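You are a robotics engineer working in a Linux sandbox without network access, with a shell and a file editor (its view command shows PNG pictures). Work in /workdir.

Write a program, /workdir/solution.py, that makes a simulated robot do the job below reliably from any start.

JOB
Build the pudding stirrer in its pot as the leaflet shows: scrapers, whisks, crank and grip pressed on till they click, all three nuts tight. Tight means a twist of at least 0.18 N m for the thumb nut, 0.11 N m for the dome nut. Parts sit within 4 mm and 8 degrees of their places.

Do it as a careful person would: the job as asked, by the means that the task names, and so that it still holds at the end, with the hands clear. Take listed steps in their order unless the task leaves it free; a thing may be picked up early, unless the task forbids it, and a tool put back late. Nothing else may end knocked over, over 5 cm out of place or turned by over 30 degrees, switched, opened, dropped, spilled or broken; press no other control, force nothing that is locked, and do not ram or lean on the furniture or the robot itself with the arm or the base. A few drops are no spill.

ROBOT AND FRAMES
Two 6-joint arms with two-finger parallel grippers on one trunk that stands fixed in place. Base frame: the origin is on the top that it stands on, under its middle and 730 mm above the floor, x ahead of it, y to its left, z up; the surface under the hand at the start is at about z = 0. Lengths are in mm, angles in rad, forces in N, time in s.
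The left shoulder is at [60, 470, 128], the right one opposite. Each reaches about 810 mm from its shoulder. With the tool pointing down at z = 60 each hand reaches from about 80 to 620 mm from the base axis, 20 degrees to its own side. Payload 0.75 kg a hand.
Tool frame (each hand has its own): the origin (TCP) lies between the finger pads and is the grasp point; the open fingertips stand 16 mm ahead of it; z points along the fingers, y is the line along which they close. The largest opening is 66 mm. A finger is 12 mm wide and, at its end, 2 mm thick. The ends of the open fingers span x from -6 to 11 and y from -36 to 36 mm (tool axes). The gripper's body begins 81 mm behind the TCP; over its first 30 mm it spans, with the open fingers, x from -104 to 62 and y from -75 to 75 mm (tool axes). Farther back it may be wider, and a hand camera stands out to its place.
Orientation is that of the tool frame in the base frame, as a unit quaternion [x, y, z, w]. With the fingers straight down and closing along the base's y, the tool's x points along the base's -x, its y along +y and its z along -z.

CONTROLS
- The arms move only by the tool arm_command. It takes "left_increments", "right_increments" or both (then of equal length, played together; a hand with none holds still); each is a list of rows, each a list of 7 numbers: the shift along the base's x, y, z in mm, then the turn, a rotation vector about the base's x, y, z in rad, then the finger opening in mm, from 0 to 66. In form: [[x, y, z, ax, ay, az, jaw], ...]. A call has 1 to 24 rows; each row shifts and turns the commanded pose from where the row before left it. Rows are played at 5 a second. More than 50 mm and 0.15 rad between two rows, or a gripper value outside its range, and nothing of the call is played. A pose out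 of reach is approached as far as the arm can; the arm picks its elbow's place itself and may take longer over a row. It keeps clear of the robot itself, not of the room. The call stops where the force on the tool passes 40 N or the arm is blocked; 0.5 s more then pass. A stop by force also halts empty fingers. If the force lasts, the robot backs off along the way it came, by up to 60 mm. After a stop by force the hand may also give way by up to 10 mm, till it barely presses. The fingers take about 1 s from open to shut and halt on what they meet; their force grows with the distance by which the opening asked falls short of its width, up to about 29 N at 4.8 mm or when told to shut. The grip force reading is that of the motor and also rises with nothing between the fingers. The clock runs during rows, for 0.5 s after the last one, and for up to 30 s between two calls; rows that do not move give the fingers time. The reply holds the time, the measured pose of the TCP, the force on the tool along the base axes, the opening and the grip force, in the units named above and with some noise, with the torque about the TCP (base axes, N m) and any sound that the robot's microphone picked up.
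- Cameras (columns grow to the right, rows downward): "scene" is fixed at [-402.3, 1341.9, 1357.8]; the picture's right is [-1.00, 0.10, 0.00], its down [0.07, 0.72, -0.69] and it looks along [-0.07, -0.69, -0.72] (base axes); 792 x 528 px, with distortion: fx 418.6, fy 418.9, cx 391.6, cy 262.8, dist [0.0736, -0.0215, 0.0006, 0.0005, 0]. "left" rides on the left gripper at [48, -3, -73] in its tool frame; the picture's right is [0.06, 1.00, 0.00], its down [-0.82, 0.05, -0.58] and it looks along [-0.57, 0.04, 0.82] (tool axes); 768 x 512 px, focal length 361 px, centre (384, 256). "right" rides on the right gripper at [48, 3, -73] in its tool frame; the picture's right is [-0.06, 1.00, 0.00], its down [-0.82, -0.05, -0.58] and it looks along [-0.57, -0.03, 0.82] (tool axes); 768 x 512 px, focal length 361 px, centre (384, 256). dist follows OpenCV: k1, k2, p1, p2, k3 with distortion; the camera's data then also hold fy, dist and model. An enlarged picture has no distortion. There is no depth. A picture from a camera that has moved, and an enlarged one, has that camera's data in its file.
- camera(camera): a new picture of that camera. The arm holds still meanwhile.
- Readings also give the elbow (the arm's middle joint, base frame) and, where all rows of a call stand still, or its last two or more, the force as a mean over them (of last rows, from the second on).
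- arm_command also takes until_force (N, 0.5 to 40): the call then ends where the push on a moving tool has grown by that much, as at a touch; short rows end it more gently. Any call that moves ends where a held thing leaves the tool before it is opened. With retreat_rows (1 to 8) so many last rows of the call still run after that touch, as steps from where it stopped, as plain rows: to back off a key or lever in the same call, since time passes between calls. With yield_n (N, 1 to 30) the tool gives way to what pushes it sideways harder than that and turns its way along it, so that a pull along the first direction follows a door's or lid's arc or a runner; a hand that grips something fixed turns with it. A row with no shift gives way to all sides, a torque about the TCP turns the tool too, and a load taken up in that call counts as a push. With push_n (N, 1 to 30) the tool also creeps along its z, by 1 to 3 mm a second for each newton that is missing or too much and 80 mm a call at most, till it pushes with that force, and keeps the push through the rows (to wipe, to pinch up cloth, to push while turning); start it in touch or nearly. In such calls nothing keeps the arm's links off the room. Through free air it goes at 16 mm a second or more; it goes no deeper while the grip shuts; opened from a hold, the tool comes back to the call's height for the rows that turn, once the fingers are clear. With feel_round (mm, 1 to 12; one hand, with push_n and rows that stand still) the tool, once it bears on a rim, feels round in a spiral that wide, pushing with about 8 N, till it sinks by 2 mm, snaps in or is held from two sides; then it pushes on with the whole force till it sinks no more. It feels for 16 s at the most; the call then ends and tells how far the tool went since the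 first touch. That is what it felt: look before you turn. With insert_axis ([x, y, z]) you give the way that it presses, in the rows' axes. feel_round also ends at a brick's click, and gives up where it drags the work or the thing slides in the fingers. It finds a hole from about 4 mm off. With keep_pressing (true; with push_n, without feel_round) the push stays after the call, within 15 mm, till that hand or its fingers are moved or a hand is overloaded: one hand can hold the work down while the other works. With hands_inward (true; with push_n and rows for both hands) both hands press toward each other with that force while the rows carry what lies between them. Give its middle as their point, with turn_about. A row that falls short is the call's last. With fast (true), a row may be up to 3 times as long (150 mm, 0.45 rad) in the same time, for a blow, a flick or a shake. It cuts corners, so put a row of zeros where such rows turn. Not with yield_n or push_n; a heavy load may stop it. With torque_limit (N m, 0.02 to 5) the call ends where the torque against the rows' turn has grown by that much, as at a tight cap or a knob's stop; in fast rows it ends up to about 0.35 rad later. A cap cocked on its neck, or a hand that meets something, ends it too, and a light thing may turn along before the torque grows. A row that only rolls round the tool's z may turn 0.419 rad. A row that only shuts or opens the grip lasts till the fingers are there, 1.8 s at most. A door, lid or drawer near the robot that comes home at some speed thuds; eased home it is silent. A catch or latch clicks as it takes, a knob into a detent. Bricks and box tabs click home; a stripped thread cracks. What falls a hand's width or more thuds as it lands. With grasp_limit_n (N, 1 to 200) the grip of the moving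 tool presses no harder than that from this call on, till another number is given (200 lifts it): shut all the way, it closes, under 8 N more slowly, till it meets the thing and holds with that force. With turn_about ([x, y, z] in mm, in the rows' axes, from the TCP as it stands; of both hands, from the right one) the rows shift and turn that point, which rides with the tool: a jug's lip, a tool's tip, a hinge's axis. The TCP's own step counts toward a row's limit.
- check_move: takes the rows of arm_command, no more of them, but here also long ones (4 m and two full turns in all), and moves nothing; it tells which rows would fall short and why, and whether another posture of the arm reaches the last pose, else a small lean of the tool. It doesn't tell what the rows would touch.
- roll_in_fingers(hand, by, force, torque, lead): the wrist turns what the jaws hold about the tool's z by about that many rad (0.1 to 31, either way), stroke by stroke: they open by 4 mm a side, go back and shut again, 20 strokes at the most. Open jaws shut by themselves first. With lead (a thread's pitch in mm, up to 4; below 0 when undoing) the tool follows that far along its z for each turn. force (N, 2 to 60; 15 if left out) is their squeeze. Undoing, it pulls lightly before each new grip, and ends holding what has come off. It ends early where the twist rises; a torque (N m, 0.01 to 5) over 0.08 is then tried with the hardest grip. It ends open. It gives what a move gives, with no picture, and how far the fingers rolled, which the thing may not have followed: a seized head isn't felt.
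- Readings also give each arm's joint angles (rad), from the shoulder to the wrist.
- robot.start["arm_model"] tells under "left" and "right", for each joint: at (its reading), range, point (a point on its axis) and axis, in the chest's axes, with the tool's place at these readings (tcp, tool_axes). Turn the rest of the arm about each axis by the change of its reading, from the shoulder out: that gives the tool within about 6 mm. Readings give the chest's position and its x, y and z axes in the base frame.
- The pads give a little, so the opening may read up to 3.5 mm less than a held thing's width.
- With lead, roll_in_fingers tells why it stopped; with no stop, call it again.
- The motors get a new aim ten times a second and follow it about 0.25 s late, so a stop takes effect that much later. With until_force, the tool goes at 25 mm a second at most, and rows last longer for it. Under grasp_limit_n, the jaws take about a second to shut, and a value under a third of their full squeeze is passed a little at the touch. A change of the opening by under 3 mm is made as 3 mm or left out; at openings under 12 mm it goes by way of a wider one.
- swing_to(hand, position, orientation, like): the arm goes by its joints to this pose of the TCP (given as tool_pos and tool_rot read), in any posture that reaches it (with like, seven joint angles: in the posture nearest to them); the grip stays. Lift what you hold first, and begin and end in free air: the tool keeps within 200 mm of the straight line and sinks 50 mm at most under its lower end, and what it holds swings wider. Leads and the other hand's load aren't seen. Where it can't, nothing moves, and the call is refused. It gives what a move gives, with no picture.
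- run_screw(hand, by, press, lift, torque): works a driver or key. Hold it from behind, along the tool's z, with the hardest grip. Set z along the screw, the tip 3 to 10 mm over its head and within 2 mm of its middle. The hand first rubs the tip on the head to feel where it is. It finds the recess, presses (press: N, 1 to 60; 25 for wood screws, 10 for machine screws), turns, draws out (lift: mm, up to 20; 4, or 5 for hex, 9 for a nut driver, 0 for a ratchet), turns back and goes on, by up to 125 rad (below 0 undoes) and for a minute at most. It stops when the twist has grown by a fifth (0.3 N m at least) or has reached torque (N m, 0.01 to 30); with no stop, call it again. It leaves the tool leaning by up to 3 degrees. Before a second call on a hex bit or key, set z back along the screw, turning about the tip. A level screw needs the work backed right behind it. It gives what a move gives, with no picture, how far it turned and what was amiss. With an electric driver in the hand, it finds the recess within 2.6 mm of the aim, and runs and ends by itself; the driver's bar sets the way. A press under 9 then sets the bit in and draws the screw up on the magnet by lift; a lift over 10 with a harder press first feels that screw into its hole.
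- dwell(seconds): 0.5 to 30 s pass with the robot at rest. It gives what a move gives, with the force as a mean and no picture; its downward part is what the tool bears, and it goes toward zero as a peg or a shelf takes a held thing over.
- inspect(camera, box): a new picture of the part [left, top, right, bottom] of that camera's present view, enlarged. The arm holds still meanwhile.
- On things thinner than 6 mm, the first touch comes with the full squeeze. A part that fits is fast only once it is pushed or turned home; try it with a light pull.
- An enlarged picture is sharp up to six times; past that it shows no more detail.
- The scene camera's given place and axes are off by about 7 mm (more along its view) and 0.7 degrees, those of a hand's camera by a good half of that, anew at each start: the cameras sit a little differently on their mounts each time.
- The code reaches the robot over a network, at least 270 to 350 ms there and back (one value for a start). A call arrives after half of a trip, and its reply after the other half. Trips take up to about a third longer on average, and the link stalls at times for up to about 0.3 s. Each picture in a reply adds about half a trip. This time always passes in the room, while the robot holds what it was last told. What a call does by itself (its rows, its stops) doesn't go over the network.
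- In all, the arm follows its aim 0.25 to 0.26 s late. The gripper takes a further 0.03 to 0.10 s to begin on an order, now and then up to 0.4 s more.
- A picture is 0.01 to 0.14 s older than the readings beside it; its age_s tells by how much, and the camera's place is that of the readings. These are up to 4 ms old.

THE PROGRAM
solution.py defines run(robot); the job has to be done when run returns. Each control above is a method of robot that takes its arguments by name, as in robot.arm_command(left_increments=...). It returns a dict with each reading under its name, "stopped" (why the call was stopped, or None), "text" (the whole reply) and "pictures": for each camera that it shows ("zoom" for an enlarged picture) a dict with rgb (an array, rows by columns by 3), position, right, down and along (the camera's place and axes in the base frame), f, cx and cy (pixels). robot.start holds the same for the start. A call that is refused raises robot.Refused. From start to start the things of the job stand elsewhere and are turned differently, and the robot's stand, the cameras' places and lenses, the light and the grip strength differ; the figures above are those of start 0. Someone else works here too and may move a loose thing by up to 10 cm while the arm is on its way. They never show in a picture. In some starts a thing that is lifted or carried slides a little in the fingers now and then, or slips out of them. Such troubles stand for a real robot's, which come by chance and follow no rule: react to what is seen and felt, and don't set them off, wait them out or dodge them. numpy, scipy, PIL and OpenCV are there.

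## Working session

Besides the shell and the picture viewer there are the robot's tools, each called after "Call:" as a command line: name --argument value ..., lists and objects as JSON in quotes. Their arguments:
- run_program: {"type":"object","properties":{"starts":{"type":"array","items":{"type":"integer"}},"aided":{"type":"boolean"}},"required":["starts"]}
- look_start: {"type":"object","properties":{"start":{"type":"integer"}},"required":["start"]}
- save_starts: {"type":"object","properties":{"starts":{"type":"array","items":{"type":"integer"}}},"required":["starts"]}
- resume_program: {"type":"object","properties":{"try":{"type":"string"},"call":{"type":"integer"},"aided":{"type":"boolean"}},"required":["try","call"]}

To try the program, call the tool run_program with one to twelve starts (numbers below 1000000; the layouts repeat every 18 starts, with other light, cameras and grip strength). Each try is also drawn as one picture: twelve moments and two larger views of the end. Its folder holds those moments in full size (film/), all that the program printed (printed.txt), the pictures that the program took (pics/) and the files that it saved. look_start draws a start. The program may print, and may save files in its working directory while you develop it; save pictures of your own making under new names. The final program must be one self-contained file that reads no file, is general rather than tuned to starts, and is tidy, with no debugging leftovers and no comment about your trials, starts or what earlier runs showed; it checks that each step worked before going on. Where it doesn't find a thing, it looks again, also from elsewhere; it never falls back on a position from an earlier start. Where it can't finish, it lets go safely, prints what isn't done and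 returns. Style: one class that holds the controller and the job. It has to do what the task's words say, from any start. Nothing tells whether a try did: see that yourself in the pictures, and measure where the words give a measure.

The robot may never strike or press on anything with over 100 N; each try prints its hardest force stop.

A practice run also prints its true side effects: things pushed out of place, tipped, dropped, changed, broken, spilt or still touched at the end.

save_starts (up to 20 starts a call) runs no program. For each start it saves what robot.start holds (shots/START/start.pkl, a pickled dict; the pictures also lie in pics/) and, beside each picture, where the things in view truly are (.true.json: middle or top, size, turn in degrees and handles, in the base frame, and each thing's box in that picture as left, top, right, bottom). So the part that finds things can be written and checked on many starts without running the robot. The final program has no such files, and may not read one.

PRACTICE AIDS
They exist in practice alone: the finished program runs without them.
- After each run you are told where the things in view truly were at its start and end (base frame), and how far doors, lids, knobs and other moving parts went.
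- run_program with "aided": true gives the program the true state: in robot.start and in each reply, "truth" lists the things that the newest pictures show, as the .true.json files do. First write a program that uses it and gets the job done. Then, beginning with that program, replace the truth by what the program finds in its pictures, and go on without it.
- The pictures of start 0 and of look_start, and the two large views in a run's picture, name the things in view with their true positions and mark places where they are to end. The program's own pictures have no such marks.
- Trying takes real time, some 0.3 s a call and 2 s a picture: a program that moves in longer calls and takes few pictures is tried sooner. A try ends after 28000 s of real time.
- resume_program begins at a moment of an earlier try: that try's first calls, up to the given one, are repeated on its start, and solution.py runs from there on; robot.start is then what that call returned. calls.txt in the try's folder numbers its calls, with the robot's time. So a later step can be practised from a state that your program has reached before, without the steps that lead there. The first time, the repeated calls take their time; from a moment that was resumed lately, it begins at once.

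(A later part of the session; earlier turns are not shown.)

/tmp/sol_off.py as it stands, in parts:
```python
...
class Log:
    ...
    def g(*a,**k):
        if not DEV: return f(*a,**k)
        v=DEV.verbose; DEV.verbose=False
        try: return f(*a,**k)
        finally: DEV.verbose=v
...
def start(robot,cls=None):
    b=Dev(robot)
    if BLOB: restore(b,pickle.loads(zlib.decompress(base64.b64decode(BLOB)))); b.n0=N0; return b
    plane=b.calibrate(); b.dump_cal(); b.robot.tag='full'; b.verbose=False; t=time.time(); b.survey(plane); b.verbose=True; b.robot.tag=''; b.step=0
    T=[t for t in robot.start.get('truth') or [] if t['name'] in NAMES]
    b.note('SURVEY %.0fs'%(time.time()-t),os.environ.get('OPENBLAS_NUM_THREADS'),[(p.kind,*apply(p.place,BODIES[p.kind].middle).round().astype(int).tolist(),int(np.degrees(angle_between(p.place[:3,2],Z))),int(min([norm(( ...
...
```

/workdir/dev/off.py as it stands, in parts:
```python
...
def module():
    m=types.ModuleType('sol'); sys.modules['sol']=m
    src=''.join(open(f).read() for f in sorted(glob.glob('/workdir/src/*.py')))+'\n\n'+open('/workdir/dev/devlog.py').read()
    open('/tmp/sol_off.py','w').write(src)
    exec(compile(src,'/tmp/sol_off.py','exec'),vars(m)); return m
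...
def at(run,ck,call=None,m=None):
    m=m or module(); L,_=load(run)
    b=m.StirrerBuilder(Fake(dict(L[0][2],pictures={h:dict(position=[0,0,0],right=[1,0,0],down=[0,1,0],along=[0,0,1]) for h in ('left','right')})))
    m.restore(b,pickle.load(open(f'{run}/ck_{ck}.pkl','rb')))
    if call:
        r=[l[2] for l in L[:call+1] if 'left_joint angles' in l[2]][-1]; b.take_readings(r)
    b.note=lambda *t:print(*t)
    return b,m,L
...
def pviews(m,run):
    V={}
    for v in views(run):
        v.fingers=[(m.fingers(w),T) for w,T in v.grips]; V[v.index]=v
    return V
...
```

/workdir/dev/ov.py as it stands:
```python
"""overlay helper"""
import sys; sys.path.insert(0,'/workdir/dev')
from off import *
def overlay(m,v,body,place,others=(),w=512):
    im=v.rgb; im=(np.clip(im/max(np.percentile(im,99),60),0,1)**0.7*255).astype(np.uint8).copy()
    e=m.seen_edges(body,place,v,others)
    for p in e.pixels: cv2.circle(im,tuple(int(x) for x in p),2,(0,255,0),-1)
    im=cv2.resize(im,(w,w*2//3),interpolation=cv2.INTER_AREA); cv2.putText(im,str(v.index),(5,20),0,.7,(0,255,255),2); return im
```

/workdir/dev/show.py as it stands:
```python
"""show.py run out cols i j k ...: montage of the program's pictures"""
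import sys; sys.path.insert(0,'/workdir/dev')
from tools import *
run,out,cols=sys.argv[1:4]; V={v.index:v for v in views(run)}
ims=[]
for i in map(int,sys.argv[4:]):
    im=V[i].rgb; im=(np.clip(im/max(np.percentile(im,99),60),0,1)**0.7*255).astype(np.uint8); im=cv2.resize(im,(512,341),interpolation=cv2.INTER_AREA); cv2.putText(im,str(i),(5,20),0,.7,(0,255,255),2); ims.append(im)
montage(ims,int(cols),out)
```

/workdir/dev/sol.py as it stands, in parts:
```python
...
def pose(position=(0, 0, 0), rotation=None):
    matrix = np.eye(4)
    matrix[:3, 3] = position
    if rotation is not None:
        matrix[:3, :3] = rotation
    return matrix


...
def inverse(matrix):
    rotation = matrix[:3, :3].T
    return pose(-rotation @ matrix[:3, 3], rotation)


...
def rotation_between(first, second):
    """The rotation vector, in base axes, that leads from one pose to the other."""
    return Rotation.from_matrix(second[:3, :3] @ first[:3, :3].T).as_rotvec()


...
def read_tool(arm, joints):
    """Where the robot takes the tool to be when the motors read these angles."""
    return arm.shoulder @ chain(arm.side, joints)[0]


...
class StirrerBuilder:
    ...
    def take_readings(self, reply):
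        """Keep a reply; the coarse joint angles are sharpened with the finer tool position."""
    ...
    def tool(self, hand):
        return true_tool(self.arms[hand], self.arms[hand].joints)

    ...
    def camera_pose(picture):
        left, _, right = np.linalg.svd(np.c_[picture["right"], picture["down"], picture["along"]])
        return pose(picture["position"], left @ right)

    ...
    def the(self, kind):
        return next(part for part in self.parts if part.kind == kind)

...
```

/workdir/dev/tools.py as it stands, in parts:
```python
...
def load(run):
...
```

```bash
cd /workdir && awk '/=== STEP 10/,0' runs/043_start7/out.txt | cut -c1-210 | head -40; echo; awk '/=== STEP 9/,0' runs/043_start146/out.txt | cut -c1-210 | head -40
```

```text
[829 1910s] === STEP 10 lid
[838 1936s]     fit group [232, 233, 234] 0.59 at [168.85  37.47   3.25] d [-0.18 -1.06 -0.56] r [ 0.1 -0.1 -0.6] tilt 1.1 yaw -89.0
[844 1948s]     fit group [235, 236, 237] 0.55 at [171.41  36.86   8.01] d [ 0.38 -0.42  1.11] r [-0.1 -0.9  1. ] tilt 0.5 yaw -89.0
[851 1963s]     fit group [238, 239, 240] 0.59 at [168.97  37.61   3.57] d [0.13 0.08 0.32] r [0.1 0.  0.1] tilt 1.1 yaw -88.9
[859 1984s]     fit lid [241, 242, 243] 0.71 at [ 416.5  -328.22   12.03] d [-0.51 -0.23  0.04] r [-0.3  0.1  0.2] tilt 0.4 yaw -0.4
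[859 1984s]     close lid [241, 242, 243] 0.72 at [ 416.52 -328.23   12.04] d [ 0.02 -0.01  0.01] col 0.00 tilt 0.4 yaw -0.4
[859 1984s]   choose_grasp lid . -> (right,T[ 419.3 -276.9  39. ],41.98) lean 0 
[861 1991s]     fit lid [244] 0.74 at [ 417.04 -327.29   11.09] d [ 0.61  0.88 -0.65] r [ 0.3  0.2 -0.1] tilt 0.6 yaw -0.5
[863 1995s]   settle right T[ 419.3 -276.9  39. ] [ 4.5  0.  11. ] -> 0.78  
[864 1996s]   take_hold right lid -> None w 20.7 span 22.0 
[866 1998s]     fit lid [245] 0.74 at [ 417.77 -329.31   33.95] d [-2.12 -0.36  0.18] r [-0.4 -0.4 -0. ] tilt 0.9 yaw -0.7
[866 1998s]   fetch lid . -> (right,T[-0. -1. 74.5]) lean 0 
[868 2004s]     fit group [246] 0.68 at [169.85  36.98   4.07] d [-0.05  0.1   0.5 ] r [-0.8 -1.   0.2] tilt 1.0 yaw -88.7
[869 2004s]     fit lid [247] 0.75 at [174.24  37.62 143.08] d [ 0.17 -0.18 -0.43] r [ 0.7 -0.2  0.7] tilt 1.7 yaw 90.7
[874 2014s] TROUBLE something is in the way of the right hand ['put_on', 'slide_on', 'hover', 'settle']
[876 2023s]   draw_back -> None  
[883 2042s]     fit group [248, 249, 250] 0.58 at [168.66  37.34   3.45] d [-0.29 -0.19 -0.12] r [-0.1  0.  -0.1] tilt 1.1 yaw -89.1
[883 2042s]   fetch lid . -> (right,T[-0. -1. 74.5]) lean 0 
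[888 2060s]     fit group [251] 0.64 at [169.34  37.31   4.01] d [0.15 0.46 0.57] r [-0.5 -0.6  0.4] tilt 1.0 yaw -88.7
[889 2060s]     fit lid [252] 0.55 at [173.81  37.   132.43] d [-0.11  0.24  1.11] r [ 0.1  1.9 -0.3] tilt 2.7 yaw 91.5
[894 2071s]   settle right T[120.3 38.1 122.5] [ 44.55 -23.81  26.03] -> 0.49  
[895 2071s]     fit lid [253] 0.53 at [173.82  35.63  98.05] d [ 0.21  0.53 -0.17] r [-1.   2.4 -0. ] tilt 2.4 yaw 90.8
[895 2071s]     fit lid [253] 0.50 at [173.55  36.43  96.37] d [-0.01  0.    0.01] r [-0.   0.   0.1] tilt 0.7 yaw 90.6
[897 2075s]   lower right T[169.1 37.7 78. ] -> 3.07 [-3.88 -0.44  3.07] ['stopped in row 2 (right hand): the force on the tool changed by as much as '] 
[898 2093s]   feel_home right T[169.1 37.7 78. ] 8 -> 0.16 [-7.55  0.77  0.16] ['the right tool went since the first touch: [-3.5, -3.1, -3.3]'] 
[910 2126s]     fit lid [254, 255, 256] 0.30 at [169.81  33.7   98.72] d [ 7.28 -7.42  5.02] r [  0.8 -16.8   2.8] tilt 16.4 yaw 98.1
[934 2176s]     fit lid [265, 266, 267] 0.27 at [287.23 -66.97  -5.45] d [-2.21 -1.43  1.86] r [ 8.4 -0.7  0.1] tilt 12.3 yaw -0.3
[934 2176s]     close lid [265, 266, 267] 0.29 at [287.01 -67.26  -4.03] d [-2.06 -0.9   1.42] col 0.00 tilt 10.2 yaw -0.4
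[940 2189s]     fit lid [268, 269, 270] 0.33 at [299.66 -33.97   0.58] d [-1.62  0.26 -0.04] r [-10.7   3.   -2.2] tilt 5.0 yaw 179.6
[940 2189s]     close lid [268, 269, 270] 0.35 at [300.89 -33.94   0.08] d [-0.44  0.57  0.34] col 0.00 tilt 6.0 yaw 179.6
[964 2241s]     fit lid [279, 280, 281] 0.26 at [ 224.5  -165.49    2.47] d [ 0.21 -3.48  7.31] r [-2.   7.6  0.6] tilt 12.4 yaw 89.6
[964 2241s]     close lid [279, 280, 281] 0.26 at [ 225.35 -165.39    4.17] d [-0.75 -3.25  4.68] col 0.00 tilt 7.3 yaw 89.6
[971 2258s]     fit lid [282, 283, 284] 0.32 at [ 191.2  -176.43    3.01] d [-1.12  0.06 -2.68] r [-1.   1.7  0.1] tilt 6.0 yaw -90.6
[971 2258s]     close lid [282, 283, 284] 0.29 at [ 191.31 -175.57    2.68] d [-1.23  0.93 -2.38] col 0.00 tilt 6.7 yaw -90.6
[978 2275s]     fit lid [285, 286, 287] 0.22 at [426.49 -37.75  -4.38] d [1.13 0.73 2.54] r [-6.6 -1.  -0.1] tilt 16.1 yaw 178.4
[978 2275s]     close lid [285, 286, 287] 0.22 at [424.85 -37.54  -3.46] d [ 0.48 -0.05  1.63] col 0.00 tilt 13.6 yaw 178.7
[1029 2389s]     fit lid [308, 309, 310] 0.32 at [228.53 373.39  -6.04] d [ 1.79  4.09 -1.08] r [ 1.   5.3 -0.4] tilt 6.0 yaw 89.5
[1029 2389s]     close lid [308, 309, 310] 0.24 at [228.56 372.33  -3.25] d [ 1.15  2.48 -0.42] col 0.00 tilt 3.7 yaw 89.9
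[1038 2414s]     fit lid [311, 312, 313] 0.27 at [ 285.91 -604.33   -5.82] d [ 0.03 -4.35  3.96] r [12.3  0.3 -0.1] tilt 18.2 yaw -0.5
[1038 2414s]     close lid [311, 312, 313] 0.26 at [ 285.94 -604.92   -5.15] d [ 0.08 -3.7   2.44] col 0.00 tilt 15.5 yaw -0.5

[688 1530s] === STEP 9 thumb nut
[695 1546s]     fit group [198, 199, 200] 0.69 at [244.04 -16.81   0.84] d [-1.84  3.13 -0.19] r [-0.1 -0.   1.7] tilt 0.5 yaw -90.6
[702 1563s]     fit thumb nut [201, 202, 203] 0.72 at [195.48 314.89  -0.93] d [0.07 0.38 0.58] r [-0.7 -2.4 13.7] tilt 0.5 yaw -166.2
[702 1563s]     close thumb nut [201, 202, 203] 0.73 at [195.5  314.92  -0.88] d [0.04 0.03 0.06] col 0.95 tilt 0.6 yaw 17.5
[702 1563s]   choose_grasp thumb nut . -> (left,T[200.5 315.  17. ],46.60) lean 26 
[704 1570s]     fit thumb nut [204] 0.77 at [195.36 314.83  -0.61] d [-0.16 -0.11  0.27] r [ 0.2 -0.2 -0. ] tilt 0.8 yaw 17.5
[706 1574s]   settle left T[200.5 315.  17. ] [ 4.5  0.  11. ] -> 0.54  
[707 1575s]   take_hold left thumb nut -> None w 25.9 span 26.6 
[709 1578s]     fit thumb nut [205] 0.72 at [195.68 315.32  41.68] d [ 1.09  0.32 -0.12] r [0.2 0.6 0.7] tilt 0.1 yaw 17.0
[709 1578s]   fetch thumb nut . -> (left,T[103.5  0.  92. ]) lean 25 
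[712 1590s]     fit group [206] 0.73 at [245.   -17.13   0.19] d [ 1.27 -0.56 -0.65] r [ 0.3  0.3 -0.3] tilt 0.4 yaw -90.9
[713 1590s]     fit thumb nut [207] 0.75 at [ 242.59 -121.06  112.83] d [ 0.15 -0.11 -0.19] r [0.1 0.9 0.5] tilt 2.5 yaw 156.0
[722 1608s]   settle left T[ 237.3 -116.7 124.6] [-1.5   0.12 18.04] -> 1.27  
[723 1608s]     fit thumb nut [208] 0.75 at [ 241.13 -118.87  106.1 ] d [-0.03 -0.09 -0.05] r [ 0.2 -0.4  0.9] tilt 0.9 yaw 156.2
[723 1608s]     fit thumb nut [208] 0.75 at [ 241.1  -119.04  106.07] d [-0. -0. -0.] r [ 0. -0.  0.] tilt 0.3 yaw 156.9
[725 1612s]   lower left T[ 242.2 -120.5  92.6] -> 10.27 [-1.69  0.99 10.27] ['stopped in row 2 (left hand): the force on the tool changed by as much as w'] 
[726 1630s]   feel_home left T[ 242.2 -120.5  92.6] 8 -> 2.59 [-3.41 -6.48  2.59] ['the left tool went since the first touch: [-1.6, -5.6, -2.8]'] 
[737 1662s]     fit thumb nut [209, 210, 211] 0.37 at [ 242.52 -125.56   92.87] d [ 3.61  1.77 -2.32] r [ -2.2  -1.5 -14.5] tilt 4.2 yaw 140.5
[753 1696s]     fit thumb nut [217, 218, 219] 0.32 at [ 312.32 -273.89   25.64] d [ 0.29 -6.54 -0.18] r [ -2.  -15.7   1.9] tilt 113.6 yaw -90.8
[753 1696s]     close thumb nut [217, 218, 219] 0.35 at [ 312.31 -273.94   25.61] d [ 0.29 -6.75 -0.22] col 0.07 tilt 113.7 yaw -83.9
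[759 1709s]     fit thumb nut [220, 221, 222] 0.28 at [218.19 -44.4   19.35] d [0.66 0.02 1.21] r [ 4.6 11.9 -0.1] tilt 96.5 yaw 94.3
[759 1709s]     close thumb nut [220, 221, 222] 0.13 at [232.12 -44.36  17.61] d [ 0.82 -1.08  1.05] col -0.09 tilt 83.3 yaw -85.9
[765 1722s]     fit thumb nut [223, 224, 225] 0.22 at [182.12 -92.1    4.56] d [ 0.31  7.68 -7.87] r [ 7.5 -0.9 -8.8] tilt 91.1 yaw -30.5
[765 1722s]     close thumb nut [223, 224, 225] 0.27 at [197.31 -83.63  13.88] d [15.94 15.99  0.62] col -0.02 tilt 98.0 yaw -26.2
[791 1789s]     fit thumb nut [234, 235, 236] 0.18 at [224.82  88.03  31.98] d [-1.98  1.04  4.75] r [ 9.2 -2.5  0.7] tilt 100.1 yaw 0.0
[791 1789s]     close thumb nut [234, 235, 236] 0.20 at [225.99  73.    30.98] d [-0.98 -0.5   2.97] col -0.05 tilt 106.7 yaw 179.4
[793 1798s]     fit thumb nut [] 0.00 at [-48.69 -36.51  14.34] d [0. 0. 0.] r [0. 0. 0.] tilt 91.0 yaw 126.9
[793 1798s]     fit thumb nut [] 0.00 at [-34.3   30.45   9.85] d [0. 0. 0.] r [0. 0. 0.] tilt 90.5 yaw -139.5
[839 1895s]     fit thumb nut [256, 257, 258] 0.28 at [-16.31 -47.03  27.16] d [11.23  2.92  7.35] r [ -1.2 -31.1   6.7] tilt 72.3 yaw 165.0
[839 1895s]     close thumb nut [256, 257, 258] 0.26 at [-32.46 -45.81  14.79] d [-2.46  2.97 -3.96] col 0.09 tilt 62.9 yaw 152.8
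[847 1914s]     fit thumb nut [259, 260, 261] 0.26 at [ 92.95 580.8   59.06] d [-2.04 -6.7  41.52] r [43.4 -5.2 -1.4] tilt 91.2 yaw 88.9
[847 1914s]     close thumb nut [259, 260, 261] 0.21 at [ 91.3  585.43  13.29] d [-10.47  -9.02  -4.05] col -0.04 tilt 89.5 yaw 1.2
[855 1937s]     fit thumb nut [262, 263, 264] 0.28 at [ 501.86 -512.1    16.47] d [-1.69  0.73 -7.07] r [ 12.8 -12.6  -0.2] tilt 83.2 yaw 13.0
[855 1937s]     close thumb nut [262, 263, 264] 0.29 at [ 503.01 -512.12   16.29] d [-0.56  0.73 -7.06] col 0.30 tilt 81.6 yaw 13.4
[896 2024s]     fit thumb nut [] 0.00 at [ -22.88 -554.95   14.33] d [0. 0. 0.] r [0. 0. 0.] tilt 103.0 yaw 139.2
[904 2050s]     fit thumb nut [284, 285, 286] 0.29 at [ 91.11 580.9   56.47] d [-2.67 -5.87 47.17] r [-37.3 -11.9   1.9] tilt 86.6 yaw 86.7
[904 2050s]     close thumb nut [284, 285, 286] 0.20 at [ 91.64 585.81  10.63] d [-9.05 -7.86  0.98] col -0.05 tilt 89.5 yaw 0.0
[904 2050s]     fit thumb nut [] 0.00 at [ 79.75 588.27  10.13] d [0. 0. 0.] r [0. 0. 0.] tilt 96.9 yaw 0.4
[904 2050s] TROUBLE the thumb nut is nowhere to be seen ['put_on', 'locate', 'search']
[905 2056s]   draw_back -> None  
```

```bash
cd /workdir && python3 dev/show.py runs/043_start7 pics/m1.png 3 246 247 252 253 254 255 256 && python3 dev/show.py runs/043_start146 pics/m2.png 3 206 207 208 209 210 211; cat dev/trace.py; python3 dev/trace.py runs/043_start7 s10 0 868 899 right | cut -c1-220
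```

```text
"""trace.py run ck n0 first last hand: tool poses of calls"""
import sys; sys.path.insert(0,'/workdir/dev')
from off import *
run,ck,n0,a,c,h=sys.argv[1:7]; n0,a,c=int(n0),int(a),int(c)
b,m,L=at(run,ck)
for i in range(a,c+1):
    n,kw,r,_=L[i-n0]
    if 'left_joint angles' not in r: print(i,n); continue
    b.take_readings(r); T=b.tool(h); rows=np.array(kw.get(h+'_increments',[[0]*7]))
    print(i,len(rows),rows[:,:6].sum(0),rows[-1,6],'| tcp',T[:3,3],'ax',T[:3,2],'j6 %.2f'%b.arms[h].joints[5],'w',b.arms[h].width,'F',b.arms[h].force,'T',r[h+'_ft_torque'],(r['stopped'] or '')[:40])
868 camera
869 camera
870 5 [ -1.29  -0.41 -50.43  -0.04  -0.01   0.  ] 0.0 | tcp [120.09  38.38 129.11] ax [-0.03 -0.01 -1.  ] j6 -1.21 w 20.7 F [0.5 1.5 3. ] T [-0.19, 0.13, 0.0] 
871 6 [ 0.58 -0.35 -7.51  0.01 -0.   -0.  ] 0.0 | tcp [118.75  38.22 122.63] ax [-0.02 -0.01 -1.  ] j6 -1.21 w 20.7 F [0.5 4.6 7.2] T [-0.23, -0.07, -0.04] 
872 6 [-0.02  0.02  2.59  0.   -0.    0.  ] 0.0 | tcp [120.35  38.94 126.15] ax [-0.02 -0.01 -1.  ] j6 -1.21 w 20.7 F [-0.2  0.4  5.7] T [-0.24, -0.07, 0.03] 
873 6 [-0.26 -0.4  -1.02 -0.   -0.   -0.  ] 0.0 | tcp [118.66  38.69 124.98] ax [-0.02 -0.01 -1.  ] j6 -1.21 w 20.7 F [-0.1  4.1  6.7] T [-0.24, -0.11, -0.03] 
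874 6 [ 0.4  -0.16 -0.28 -0.    0.   -0.  ] 0.0 | tcp [120.73  39.08 125.48] ax [-0.02 -0.   -1.  ] j6 -1.21 w 20.7 F [0.4 3.  7.4] T [0.01, -0.11, -0.03] 
875 24 [ 194.57 -300.77  159.64    0.01    0.03   -1.56] 0.0 | tcp [ 312.13 -258.6   278.23] ax [-0.   -0.02 -1.  ] j6 -0.39 w 20.7 F [6.2 4.8 3.1] T [0.2, -0.13, 0.03] 
876 10 [ -37.61 -138.97   -6.75    0.01    0.02   -0.78] 0.0 | tcp [ 270.44 -399.28  277.86] ax [ 0.01 -0.03 -1.  ] j6 0.02 w 20.7 F [4.3 2.8 3.3] T [0.05, 0.14, 0.03] 
877 1 [0 0 0 0 0 0] 0 | tcp [ 269.46 -399.84  276.83] ax [ 0.   -0.03 -1.  ] j6 0.02 w 20.7 F [4.9 2.  2.6] T [0.01, 0.14, 0.01] 
878 inspect
879 1 [0 0 0 0 0 0] 0 | tcp [ 269.26 -400.02  276.53] ax [ 0.   -0.03 -1.  ] j6 0.02 w 20.7 F [2.6 0.9 0.6] T [0.04, 0.09, 0.0] 
880 inspect
881 1 [0 0 0 0 0 0] 0 | tcp [ 269.1  -400.38  276.49] ax [ 0.   -0.03 -1.  ] j6 0.02 w 20.7 F [2.5 1.7 1. ] T [0.02, 0.04, 0.01] 
882 1 [0 0 0 0 0 0] 0 | tcp [ 269.04 -400.4   276.39] ax [ 0.   -0.03 -1.  ] j6 0.02 w 20.7 F [ 1.4  0.7 -0.3] T [0.04, 0.06, 0.04] 
883 inspect
884 1 [0 0 0 0 0 0] 0 | tcp [ 268.94 -400.54  276.6 ] ax [ 0.01 -0.03 -1.  ] j6 0.02 w 20.7 F [1.6 1.6 0.5] T [0.05, 0.04, 0.01] 
885 1 [0 0 0 0 0 0] 0 | tcp [ 268.88 -400.58  276.65] ax [ 0.01 -0.03 -1.  ] j6 0.02 w 20.7 F [ 2.3  0.4 -0.3] T [0.01, 0.01, -0.01] 
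886 24 [-59.83 372.24 -53.87   0.01  -0.01   1.89] 0.0 | tcp [216.6  -30.75 216.11] ax [-0.04 -0.03 -1.  ] j6 -0.96 w 20.7 F [-2.  -7.9 -4.6] T [-0.02, -0.05, -0.04] 
887 9 [-98.49  67.74 -49.75   0.02  -0.     0.47] 0.0 | tcp [120.67  39.23 160.59] ax [-0.04 -0.03 -1.  ] j6 -1.22 w 20.7 F [ 0.8 12.6  3.1] T [-0.26, -0.07, -0.01] 
888 camera
889 camera
890 4 [  1.51  -0.84 -25.69   0.04   0.02  -0.02] 0.0 | tcp [120.8   38.31 128.64] ax [-0.06 -0.   -1.  ] j6 -1.22 w 20.7 F [ 2.7 16.6  1.8] T [-0.2, -0.06, 0.0] 
891 6 [ -1.27  -0.19 -18.55  -0.01  -0.01   0.  ] 0.0 | tcp [120.05  37.06 126.19] ax [-0.05  0.01 -1.  ] j6 -1.22 w 20.7 F [0.2 2.5 5.3] T [-0.2, -0.01, 0.02] 
892 6 [ 0.26  1.07 -3.74 -0.01  0.   -0.  ] 0.0 | tcp [119.75  38.68 126.  ] ax [-0.05  0.01 -1.  ] j6 -1.21 w 20.7 F [-0.5  2.7  6.6] T [-0.23, -0.01, 0.02] 
893 6 [ 0.28 -0.28 -1.77 -0.   -0.    0.  ] 0.0 | tcp [118.96  39.31 123.84] ax [-0.05  0.01 -1.  ] j6 -1.21 w 20.7 F [-0.1  6.1  9.1] T [-0.02, -0.18, 0.0] 
894 6 [-0.02  0.03  2.93  0.   -0.    0.  ] 0.0 | tcp [120.7   38.21 124.95] ax [-0.05  0.01 -1.  ] j6 -1.21 w 20.7 F [1.3 5.9 7.6] T [0.04, -0.09, -0.02] 
895 camera
896 6 [ -1.04  -0.26 -20.42  -0.     0.     0.  ] 0.0 | tcp [116.    37.22 109.67] ax [-0.05  0.   -1.  ] j6 -1.22 w 20.9 F [-0.4 -7.9 -3.1] T [0.27, 0.04, 0.05] stopped in row 6 (right hand): the force
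897 2 [  4.75  -0.32 -13.07  -0.01   0.    -0.01] 0.0 | tcp [116.04  37.43 109.46] ax [-0.05  0.   -1.  ] j6 -1.22 w 20.9 F [-0.2  6.   3.1] T [0.0, -0.11, -0.06] stopped in row 2 (right hand): the force
898 6 [0. 0. 0. 0. 0. 0.] 0.0 | tcp [112.26  34.41 106.08] ax [-0.04  0.04 -1.  ] j6 -1.28 w 20.7 F [2.8 8.9 9.4] T [0.09, -0.16, 0.26] 
899 1 [0. 0. 0. 0. 0. 0.] 30.7 | tcp [108.11  31.42 104.75] ax [-0.05  0.02 -1.  ] j6 -1.26 w 31.1 F [1.7 4.9 7.2] T [0.12, -0.17, 0.04] 
```

View /workdir/pics/m1.png

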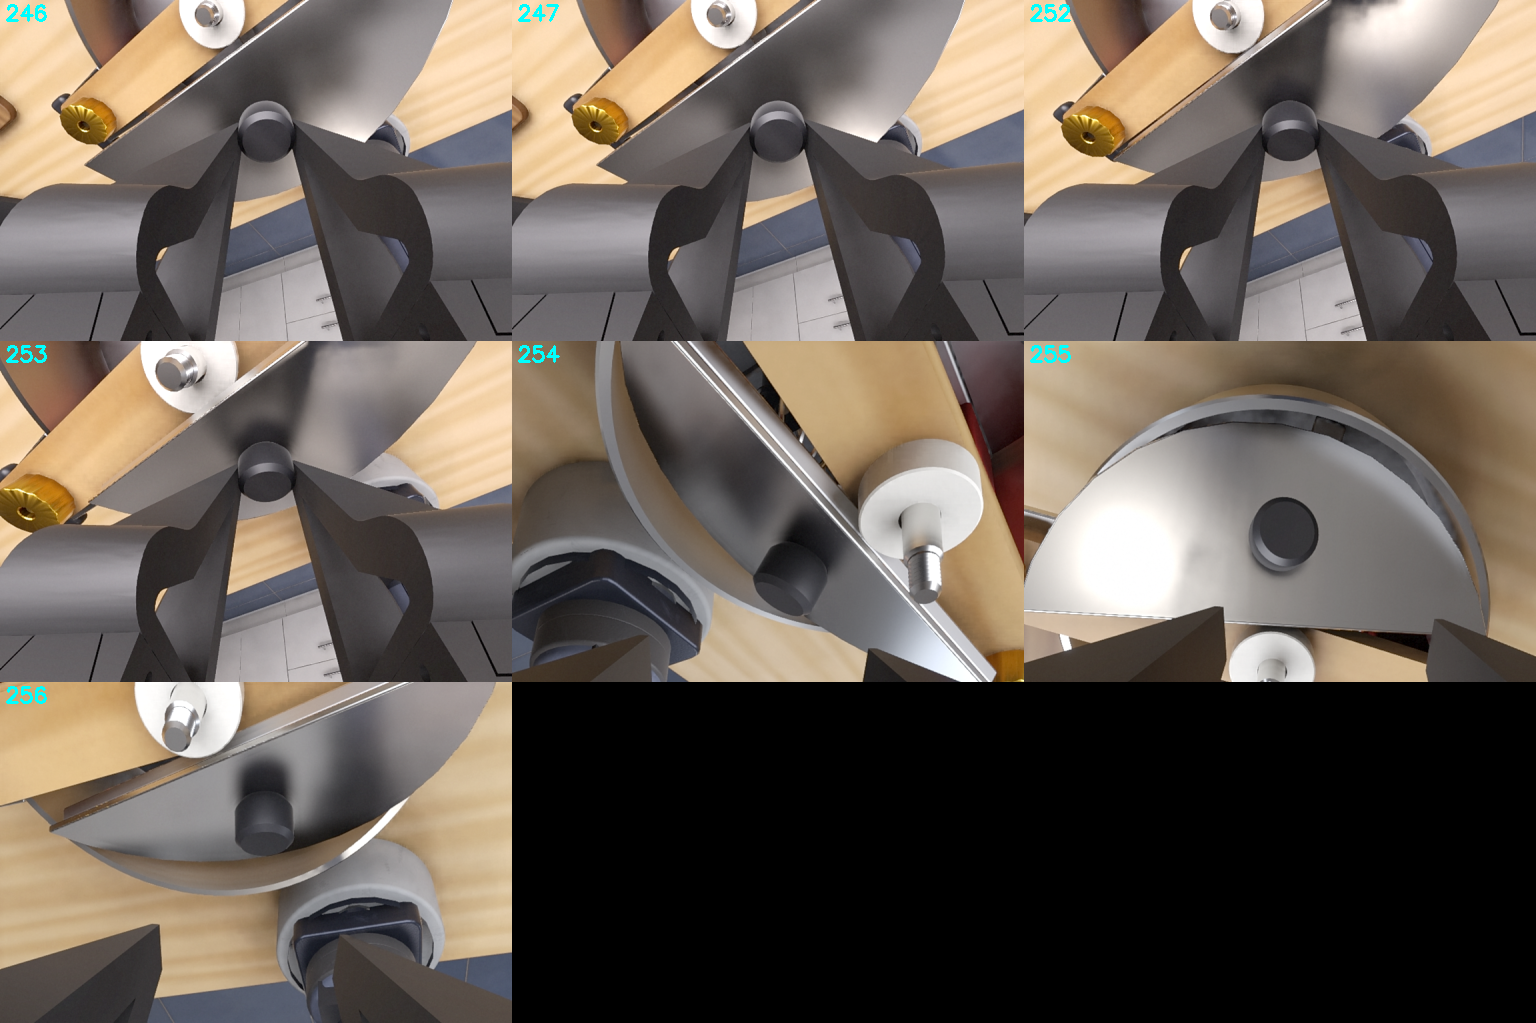

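View /workdir/pics/m2.png

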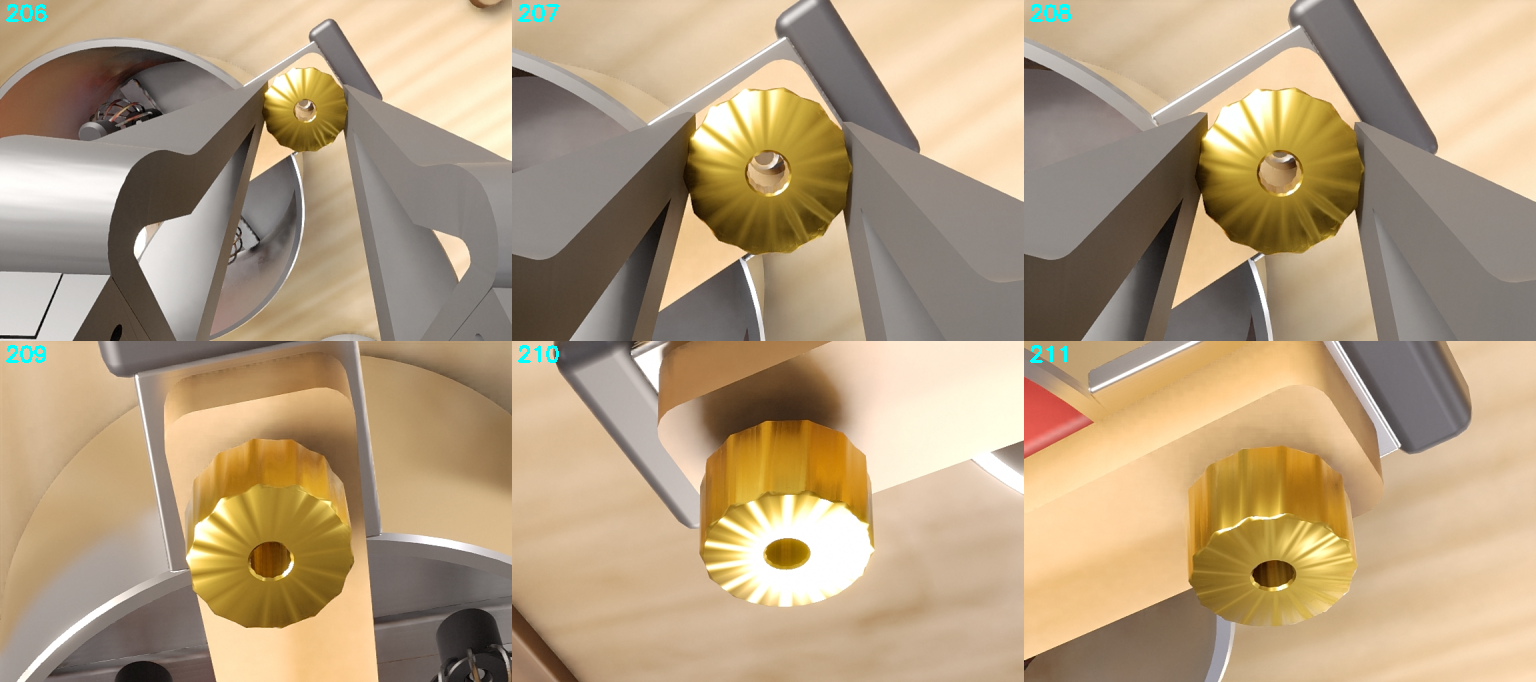

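```bash
cd /workdir && cat > /tmp/c.py <<'E'
import sys; sys.path.insert(0,'/workdir/dev')
from ov import *
m=module(); np.set_printoptions(precision=3,suppress=True,linewidth=200)
run='runs/043_start7'
b,_,L=at(run,'s10',m=m); V=pviews(m,run)
for i in (245,246,247,251,252,253):
    v=V[i]; r=[l[2] for l in L[:v.call] if 'left_joint angles' in l[2]][-1]; b.take_readings(r)
    print(i,v.call,'view',v.joints,v.tool[:3,3],v.tool[:3,2],'\n     read',b.arms['right'].joints,b.tool('right')[:3,3],b.tool('right')[:3,2], r['right_joint angles'])
print(b.the('pot').place)
print([ (p.kind,p.place[:3,3]) for p in b.parts if p.base])
print(b.arms['right'].offset, b.arms['right'].base)
E
python3 /tmp/c.py; grep -n " off " runs/043_start7/out.txt | cut -c1-200; grep SURVEY runs/043_start7/out.txt | cut -c1-700
```

```text
245 866 view [ 0.48   0.277  1.775  0.042  1.048 -0.568] [ 419.738 -279.284   61.095] [-0.007  0.002 -1.   ] 
     read [ 0.484  0.278  1.775  0.044  1.047 -0.565] [ 419.091 -277.412   60.966] [-0.007  0.004 -1.   ] [0.485, 0.278, 0.0, 1.775, 0.044, 1.047, -0.565]
246 868 view [ 1.436  0.555  0.949  0.059  1.593 -1.214] [124.654  37.933 171.123] [-0.03   0.003 -1.   ] 
     read [ 1.44   0.557  0.946  0.064  1.592 -1.21 ] [121.393  39.206 171.388] [-0.035  0.006 -0.999] [1.44, 0.557, 0.0, 0.946, 0.063, 1.592, -1.21]
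247 869 view [ 1.436  0.555  0.95   0.059  1.593 -1.214] [124.652  37.925 171.022] [-0.03   0.003 -1.   ] 
     read [ 1.44   0.557  0.946  0.064  1.592 -1.21 ] [121.393  39.206 171.388] [-0.035  0.006 -0.999] [1.44, 0.557, 0.0, 0.946, 0.063, 1.592, -1.21]
251 888 view [ 1.437  0.593  0.923  0.058  1.623 -1.22 ] [124.235  38.155 160.173] [-0.035 -0.037 -0.999] 
     read [ 1.442  0.593  0.92   0.063  1.623 -1.215] [120.675  39.226 160.594] [-0.039 -0.034 -0.999] [1.442, 0.593, 0.0, 0.92, 0.063, 1.623, -1.215]
252 889 view [ 1.437  0.592  0.923  0.058  1.623 -1.22 ] [124.232  38.054 160.175] [-0.035 -0.037 -0.999] 
     read [ 1.442  0.593  0.92   0.063  1.623 -1.215] [120.675  39.226 160.594] [-0.039 -0.034 -0.999] [1.442, 0.593, 0.0, 0.92, 0.063, 1.623, -1.215]
253 895 view [ 1.431  0.555  1.107  0.072  1.436 -1.219] [124.216  37.027 124.558] [-0.043  0.006 -0.999] 
     read [ 1.436  0.556  1.103  0.077  1.436 -1.215] [120.701  38.213 124.949] [-0.048  0.008 -0.999] [1.436, 0.557, 0.0, 1.103, 0.077, 1.436, -1.215]
[[  0.028   0.999   0.02  168.948]
 [ -1.      0.028   0.006  38.446]
 [  0.006  -0.02    1.      3.813]
 [  0.      0.      0.      1.   ]]
[('paddle', array([170.205,  38.406,   7.466])), ('bridge', array([170.825,  37.958,  83.222])), ('scraper', array([170.86 , -21.569,  12.711])), ('scraper', array([169.785,  98.425,  12.217])), ('thumb nut', array([167.928, 142.486,  95.59 ])), ('thumb nut', array([171.744, -65.234,  95.004])), ('bush', array([172.026,  38.767,  84.171])), ('whisk', array([124.337,  38.02 ,  13.541])), ('whisk', array([216.308,  38.835,  11.387]))]
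[ 0.     0.002  0.001 -0.034  0.036  0.009] [[   1.      -0.       0.006   60.923]
 [  -0.       1.       0.005 -467.873]
 [  -0.006   -0.005    1.     131.652]
 [   0.       0.       0.       1.   ]]
2:[56 123s] left off [ 1.01  0.35 -0.42 -1.89 -0.01  0.77] mount [ 47.7   -2.6  -74.35] [-0.02 -0.15 -0.03] base [ 59.94 468.29 128.94] [ 0.11  0.03 -0.01]
3:[56 123s] right off [ 0.02  0.1   0.05 -1.95  2.07  0.54] mount [ 45.95  -1.71 -76.39] [-0.    0.07  0.08] base [  60.06 -468.09  127.06] [-0.19 -0.03  0.  ]
[91 201s] SURVEY 181s 1 [('pot', 381, 103, 52, 0, 3), ('paddle', 438, 386, 71, 0, 4), ('bridge', 364, -93, 25, 1, 3), ('lid', 417, -276, 24, 0, 4), ('lid', 419, -177, 24, 0, 3), ('crank', 293, -190, 28, 1, 2), ('scraper', 178, 251, 8, 88, 1), ('scraper', 169, 321, 8, 88, 1), ('thumb nut', 333, 327, 17, 3, 3), ('thumb nut', 209, 564, 7, 7, 3), ('bush', 221, -324, 23, 1, 3), ('dome nut', 373, -374, 12, 1, 4), ('whisk', 264, 530, 26, 91, 3), ('whisk', 333, 408, 43, 0, 3), ('grip', 159, -115, 15, 84, 2)]
```

```bash
cd /workdir && cat > /tmp/c.py <<'E'
import sys; sys.path.insert(0,'/workdir/dev')
from ov import *
m=module(); np.set_printoptions(precision=2,suppress=True,linewidth=200)
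for run in sorted(glob.glob('runs/043*'))+sorted(glob.glob('runs/042*')):
    b,_,L=at(run,'s0',m=m)
    st=L[0][2]; out=[]
    for h in m.HANDS:
        a=b.arms[h]; g=a.given_mount; D=[]
        for k,(n,kw,r,_) in enumerate(L):
            if n in('camera','inspect') and kw['camera']==h and 'left_joint angles' in L[k-1][2]:
                b.take_readings(L[k-1][2]); pic=list(r['pictures'].values())[0]
                M=m.inverse(m.read_tool(a,a.joints))@b.camera_pose(pic)
                D.append(np.r_[M[:3,3],1000*m.rotation_between(g,M)])
        D=np.array(D); print(run[5:],h[0],g[:3,3],'later',np.median(D,0),'sd',D.std(0)[:3], 'start joints',st[h+'_joint angles'][0], st[h+'_tool_pos'])
E
python3 /tmp/c.py
```

```text
043_start108 l [ 48.62  -2.82 -71.84] later [ 48.19  -3.09 -71.7    0.31   1.21   0.11] sd [0.56 0.58 0.39] start joints 0.543 [376.3, 279.6, 235.8]
043_start108 r [ 49.17   2.17 -72.77] later [ 48.59   3.32 -73.16   0.13   0.17  -0.32] sd [0.95 1.04 0.48] start joints 1.063 [276.6, -80.5, 234.5]
043_start12 l [ 48.29  -2.54 -71.41] later [ 48.26  -2.65 -71.55  -0.26   1.1   -0.17] sd [0.75 0.75 0.57] start joints 0.92 [335.9, 107.7, 254.9]
043_start12 r [ 49.37   2.87 -73.23] later [ 48.53   3.76 -73.15  -1.05   2.41  -0.87] sd [1.12 1.1  0.56] start joints 0.874 [304.5, -178.0, 235.8]
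043_start127 l [ 47.5   -2.37 -71.92] later [ 48.09  -2.68 -72.04   1.51   1.62  -0.47] sd [0.54 0.36 0.27] start joints 0.653 [314.7, 275.7, 303.6]
043_start127 r [ 48.49   4.12 -73.  ] later [ 47.22   3.4  -72.95   1.52  -0.56   0.77] sd [0.8  0.76 0.4 ] start joints 1.094 [288.0, -27.8, 234.0]
043_start14 l [ 48.1   -2.71 -71.89] later [ 48.17  -3.04 -72.     1.     0.34  -0.19] sd [0.49 0.48 0.31] start joints 0.881 [312.8, 163.1, 235.4]
043_start14 r [ 48.79   2.62 -73.16] later [ 48.41   3.32 -73.11   0.06  -0.29  -0.33] sd [0.79 0.84 0.38] start joints 1.068 [280.5, -68.0, 235.2]
043_start146 l [ 47.32  -2.63 -71.84] later [ 47.87  -2.75 -72.02   0.39  -1.85   0.29] sd [0.51 0.38 0.26] start joints 0.96 [347.2, 60.2, 234.0]
043_start146 r [ 47.8    4.08 -72.95] later [ 47.2    3.14 -73.01  -0.77  -0.99  -0.02] sd [0.76 0.82 0.32] start joints 0.857 [276.9, -219.3, 304.5]
043_start16 l [ 48.32  -2.76 -71.36] later [ 48.27  -3.06 -71.57  -1.04   0.99  -0.03] sd [0.69 0.68 0.42] start joints 0.646 [308.3, 283.4, 333.5]
043_start16 r [ 49.44   2.34 -73.01] later [ 48.43   3.53 -73.03  -0.16   1.78  -0.25] sd [1.12 1.18 0.48] start joints 1.103 [288.6, -16.7, 233.5]
043_start17 l [ 48.23  -3.06 -71.74] later [ 48.17  -3.09 -71.79   1.58  -0.01   0.02] sd [0.5  0.49 0.29] start joints 0.703 [355.5, 219.5, 235.8]
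043_start17 r [ 48.55   1.97 -73.36] later [ 48.49   2.92 -73.12   0.55  -2.36  -0.68] sd [0.92 1.08 0.43] start joints 1.072 [281.2, -64.4, 234.7]
043_start7 l [ 47.22  -3.28 -71.69] later [ 47.73  -2.66 -71.57  -1.32   2.     0.79] sd [0.57 0.62 0.21] start joints 0.876 [310.1, 169.1, 276.7]
043_start7 r [ 46.06   2.85 -72.98] later [ 47.41   2.24 -73.    -0.26   2.37  -0.21] sd [1.12 1.16 0.4 ] start joints 1.072 [281.1, -63.4, 234.8]
042_start12 l [ 48.29  -2.54 -71.41] later [ 48.22  -3.02 -71.55  -0.82   0.95   0.33] sd [0.56 0.62 0.38] start joints 0.92 [335.9, 107.7, 254.9]
042_start12 r [ 49.37   2.87 -73.23] later [ 48.59   3.31 -73.07  -1.64   1.94  -0.74] sd [1.11 1.22 0.5 ] start joints 0.874 [304.5, -178.0, 235.8]
042_start13 l [ 47.74  -2.2  -71.39] later [ 48.3   -2.57 -71.65   1.3   -0.98   0.04] sd [0.75 0.54 0.45] start joints 0.517 [375.0, 291.7, 236.2]
042_start13 r [ 49.     4.18 -73.15] later [ 47.79   3.66 -73.07  -0.66   0.23  -0.31] sd [1.1  1.08 0.56] start joints 1.061 [276.3, -82.8, 275.1]
042_start14 l [ 48.1   -2.71 -71.89] later [ 48.22  -2.89 -72.     0.83   0.05  -0.01] sd [0.41 0.56 0.35] start joints 0.881 [312.8, 163.1, 235.4]
042_start14 r [ 48.79   2.62 -73.16] later [ 48.46   2.93 -73.53   0.16  -0.41  -0.28] sd [0.58 0.8  0.47] start joints 1.068 [280.5, -68.0, 235.2]
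042_start15 l [ 47.86  -3.7  -71.47] later [ 47.87  -3.13 -71.55  -0.54  -0.44  -0.05] sd [0.6  0.56 0.23] start joints 0.22 [374.3, 399.8, 297.9]
042_start15 r [ 46.78   1.43 -72.94] later [ 47.91   2.1  -73.13  -2.14  -0.27  -0.17] sd [1.15 1.02 0.49] start joints 1.11 [289.4, -7.2, 233.6]
042_start5 l [ 47.33  -3.05 -71.89] later [ 47.75  -2.71 -72.16   0.37  -0.53  -0.34] sd [0.47 0.49 0.25] start joints 0.002 [396.7, 469.8, 294.6]
042_start5 r [ 47.38   3.94 -73.3 ] later [ 47.17   3.12 -72.98  -0.26  -0.83  -0.  ] sd [0.67 0.82 0.31] start joints 0.641 [302.6, -288.7, 299.1]
042_start6 l [ 47.81  -2.41 -71.4 ] later [ 48.29  -2.76 -71.67   0.78   0.14   1.38] sd [0.72 0.55 0.42] start joints 0.977 [350.3, 38.7, 231.4]
042_start6 r [ 49.19   3.22 -73.17] later [ 48.18   3.53 -73.07   0.34  -0.36   0.32] sd [1.17 1.02 0.49] start joints 0.857 [278.1, -218.5, 323.0]
042_start7 l [ 47.22  -3.28 -71.69] later [ 47.77  -2.59 -71.56  -1.29   1.61   0.94] sd [0.59 0.62 0.23] start joints 0.876 [310.1, 169.1, 276.7]
042_start7 r [ 46.06   2.85 -72.98] later [ 47.26   1.96 -73.03   0.36   2.34  -0.39] sd [1.08 0.91 0.46] start joints 1.072 [281.1, -63.4, 234.8]
042_start8 l [ 47.38  -3.02 -71.5 ] later [ 47.68  -2.56 -71.63  -0.97  -1.19  -0.19] sd [0.7  0.65 0.25] start joints 1.1 [286.8, 25.0, 233.8]
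042_start8 r [ 46.56   4.15 -72.95] later [ 47.03   2.68 -72.96  -1.24   0.04   0.18] sd [0.96 1.25 0.47] start joints 0.583 [348.9, -280.1, 236.6]
```

```bash
cd /workdir && cat > /tmp/c.py <<'E'
import sys; sys.path.insert(0,'/workdir/dev')
from ov import *
from scipy.spatial.transform import Rotation as R
m=module(); np.set_printoptions(precision=2,suppress=True,linewidth=200)
for run in ['runs/043_start7','runs/043_start12','runs/043_start127']:
    b,_,L=at(run,'s0',m=m)
    for h in m.HANDS:
        a=b.arms[h]; P=[]
        for k,(n,kw,r,_) in enumerate(L):
            if n in('camera','inspect') and kw['camera']==h and 'left_joint angles' in L[k-1][2]:
                q=L[k-1][2]; pic=list(r['pictures'].values())[0]
                if n=='inspect' and 0: continue
                J=np.delete(q[h+'_joint angles'],2)
                P.append((m.read_tool(a,J),m.pose(q[h+'_tool_pos'],R.from_quat(q[h+'_tool_rot']).as_matrix()),b.camera_pose(pic),J))
        for name,i,j in (('joints->cam',0,2),('told->cam',1,2),('joints->told',0,1)):
            A=np.vstack([np.c_[p[i][:3,:3],np.eye(3)] for p in P]); y=np.concatenate([p[j][:3,3]-p[i][:3,3] for p in P])
            x=np.linalg.lstsq(A,y,rcond=None)[0]; res=(y-A@x).reshape(-1,3)
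            x0=np.linalg.lstsq(A[:,:3],y,rcond=None)[0]; res0=(y-A[:,:3]@x0).reshape(-1,3)
            rot=np.array([m.rotation_between(p[i]@m.pose(rotation=(m.inverse(P[0][i])@P[0][j])[:3,:3]),p[j]) for p in P])*1000
            print(run[5:],h[0],name,'mount',x[:3],'base',x[3:],'res',res.std(0),'w/o base',res0.std(0),'rot sd',rot.std(0))
E
python3 /tmp/c.py; python3 - <<'E'
import pickle
st=pickle.load(open('/workdir/shots/7/start.pkl','rb')); print(st['arm_model']['right']); print(st['chest position'],st['chest axes'])
E
```

```text
043_start7 l joints->cam mount [ 47.71  -2.91 -73.16] base [ 0.48 -0.62 -1.57] res [0.23 0.2  0.29] w/o base [0.39 0.41 0.34] rot sd [1.67 1.48 1.06]
043_start7 l told->cam mount [ 47.74  -2.88 -73.09] base [ 0.48 -0.52 -1.55] res [0.18 0.17 0.17] w/o base [0.38 0.36 0.24] rot sd [1.69 1.82 1.01]
043_start7 l joints->told mount [-0.09  0.   -0.1 ] base [ 0.   -0.09 -0.01] res [0.25 0.22 0.29] w/o base [0.25 0.22 0.29] rot sd [1.58 1.64 1.35]
043_start7 r joints->cam mount [ 47.72   2.9  -73.11] base [ 1.68 -0.34  0.01] res [0.24 0.21 0.27] w/o base [0.36 0.35 0.28] rot sd [1.94 1.72 1.07]
043_start7 r told->cam mount [ 47.75   2.85 -73.1 ] base [ 1.68 -0.2  -0.04] res [0.16 0.16 0.17] w/o base [0.3  0.32 0.19] rot sd [1.7  1.69 1.05]
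043_start7 r joints->told mount [-0.09  0.01 -0.05] base [ 0.   -0.14  0.06] res [0.25 0.21 0.29] w/o base [0.25 0.21 0.29] rot sd [1.25 1.17 1.08]
043_start12 l joints->cam mount [ 47.67  -2.94 -73.12] base [-0.78  0.45 -1.45] res [0.23 0.2  0.33] w/o base [0.45 0.45 0.43] rot sd [1.67 1.61 1.39]
043_start12 l told->cam mount [ 47.71  -2.88 -73.11] base [-0.58  0.46 -1.67] res [0.18 0.18 0.18] w/o base [0.48 0.48 0.35] rot sd [2.51 2.26 1.43]
043_start12 l joints->told mount [-0.09 -0.04 -0.03] base [-0.22 -0.01  0.24] res [0.24 0.21 0.32] w/o base [0.26 0.21 0.32] rot sd [1.8  1.69 1.16]
043_start12 r joints->cam mount [ 47.68   2.89 -73.12] base [-1.99 -0.12  0.19] res [0.26 0.22 0.31] w/o base [0.56 0.63 0.37] rot sd [1.52 1.64 1.08]
043_start12 r told->cam mount [ 47.72   2.86 -73.08] base [-1.78 -0.13 -0.02] res [0.18 0.17 0.21] w/o base [0.45 0.57 0.28] rot sd [1.43 1.43 1.11]
043_start12 r joints->told mount [-0.09 -0.01 -0.06] base [-0.2   0.01  0.23] res [0.28 0.22 0.32] w/o base [0.29 0.23 0.33] rot sd [1.23 1.09 1.23]
043_start127 l joints->cam mount [ 47.73  -2.9  -73.06] base [ 0.16  0.42 -1.12] res [0.27 0.21 0.3 ] w/o base [0.36 0.34 0.33] rot sd [1.86 1.51 1.54]
043_start127 l told->cam mount [ 47.74  -2.86 -73.06] base [ 0.27  0.43 -1.08] res [0.18 0.16 0.17] w/o base [0.31 0.29 0.21] rot sd [1.77 1.82 1.61]
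043_start127 l joints->told mount [-0.08 -0.02 -0.05] base [-0.1  -0.01 -0.06] res [0.27 0.21 0.3 ] w/o base [0.26 0.21 0.3 ] rot sd [1.87 2.08 1.22]
043_start127 r joints->cam mount [ 47.7    2.88 -73.07] base [-0.41  1.19 -0.06] res [0.25 0.21 0.28] w/o base [0.42 0.35 0.31] rot sd [1.96 1.96 1.52]
043_start127 r told->cam mount [ 47.71   2.8  -73.13] base [-0.32  1.2  -0.09] res [0.18 0.17 0.18] w/o base [0.36 0.33 0.23] rot sd [1.49 1.52 1.26]
043_start127 r joints->told mount [-0.07  0.02  0.03] base [-0.09  0.    0.04] res [0.3  0.25 0.3 ] w/o base [0.3  0.25 0.3 ] rot sd [1.69 1.43 1.2 ]
{'at': [1.07181, 0.3941, 0.0, 1.0013, 0.00175, 1.76104, 1.06465], 'range': [[-3.05433, 3.05433], [-1.81514, 1.22173], [0.0, 0.0], [0.03491, 3.10669], [-3.05433, 3.05433], [-1.8326, 2.19911], [-3.05433, 3.05433]], 'point': [[60.0, -470.0, -48.0], [60.0, -470.0, 0.0], [60.0, -470.0, 0.0], [141.4, -320.6, 254.2], [235.7, -147.6, 289.1], [282.8, -61.2, 306.5], [281.9, -62.5, 201.8]], 'axis': [[0.0, 0.0, 1.0], [-0.8781, 0.4786, 0.0], [0.0, 0.0, 0.0], [-0.8781, 0.4786, 0.0], [0.4712, 0.8646, 0.1745], [-0.8782, 0.4783, 0.0017], [-0.0086, -0.0122, -0.9999]], 'slides': [False, False, False, False, False, False, False], 'tcp': [281.2, -63.6, 106.8], 'tool_axes': [[-0.9999, -0.0066, 0.0079], [-0.0067, 0.9999, -0.0122], [-0.0078, -0.0122, -0.9999]]}
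[-0.0, 0.1, 128.0] [[1.0, 0.0004, 0.0], [-0.0004, 1.0, 0.0], [0.0, 0.0, 1.0]]
```

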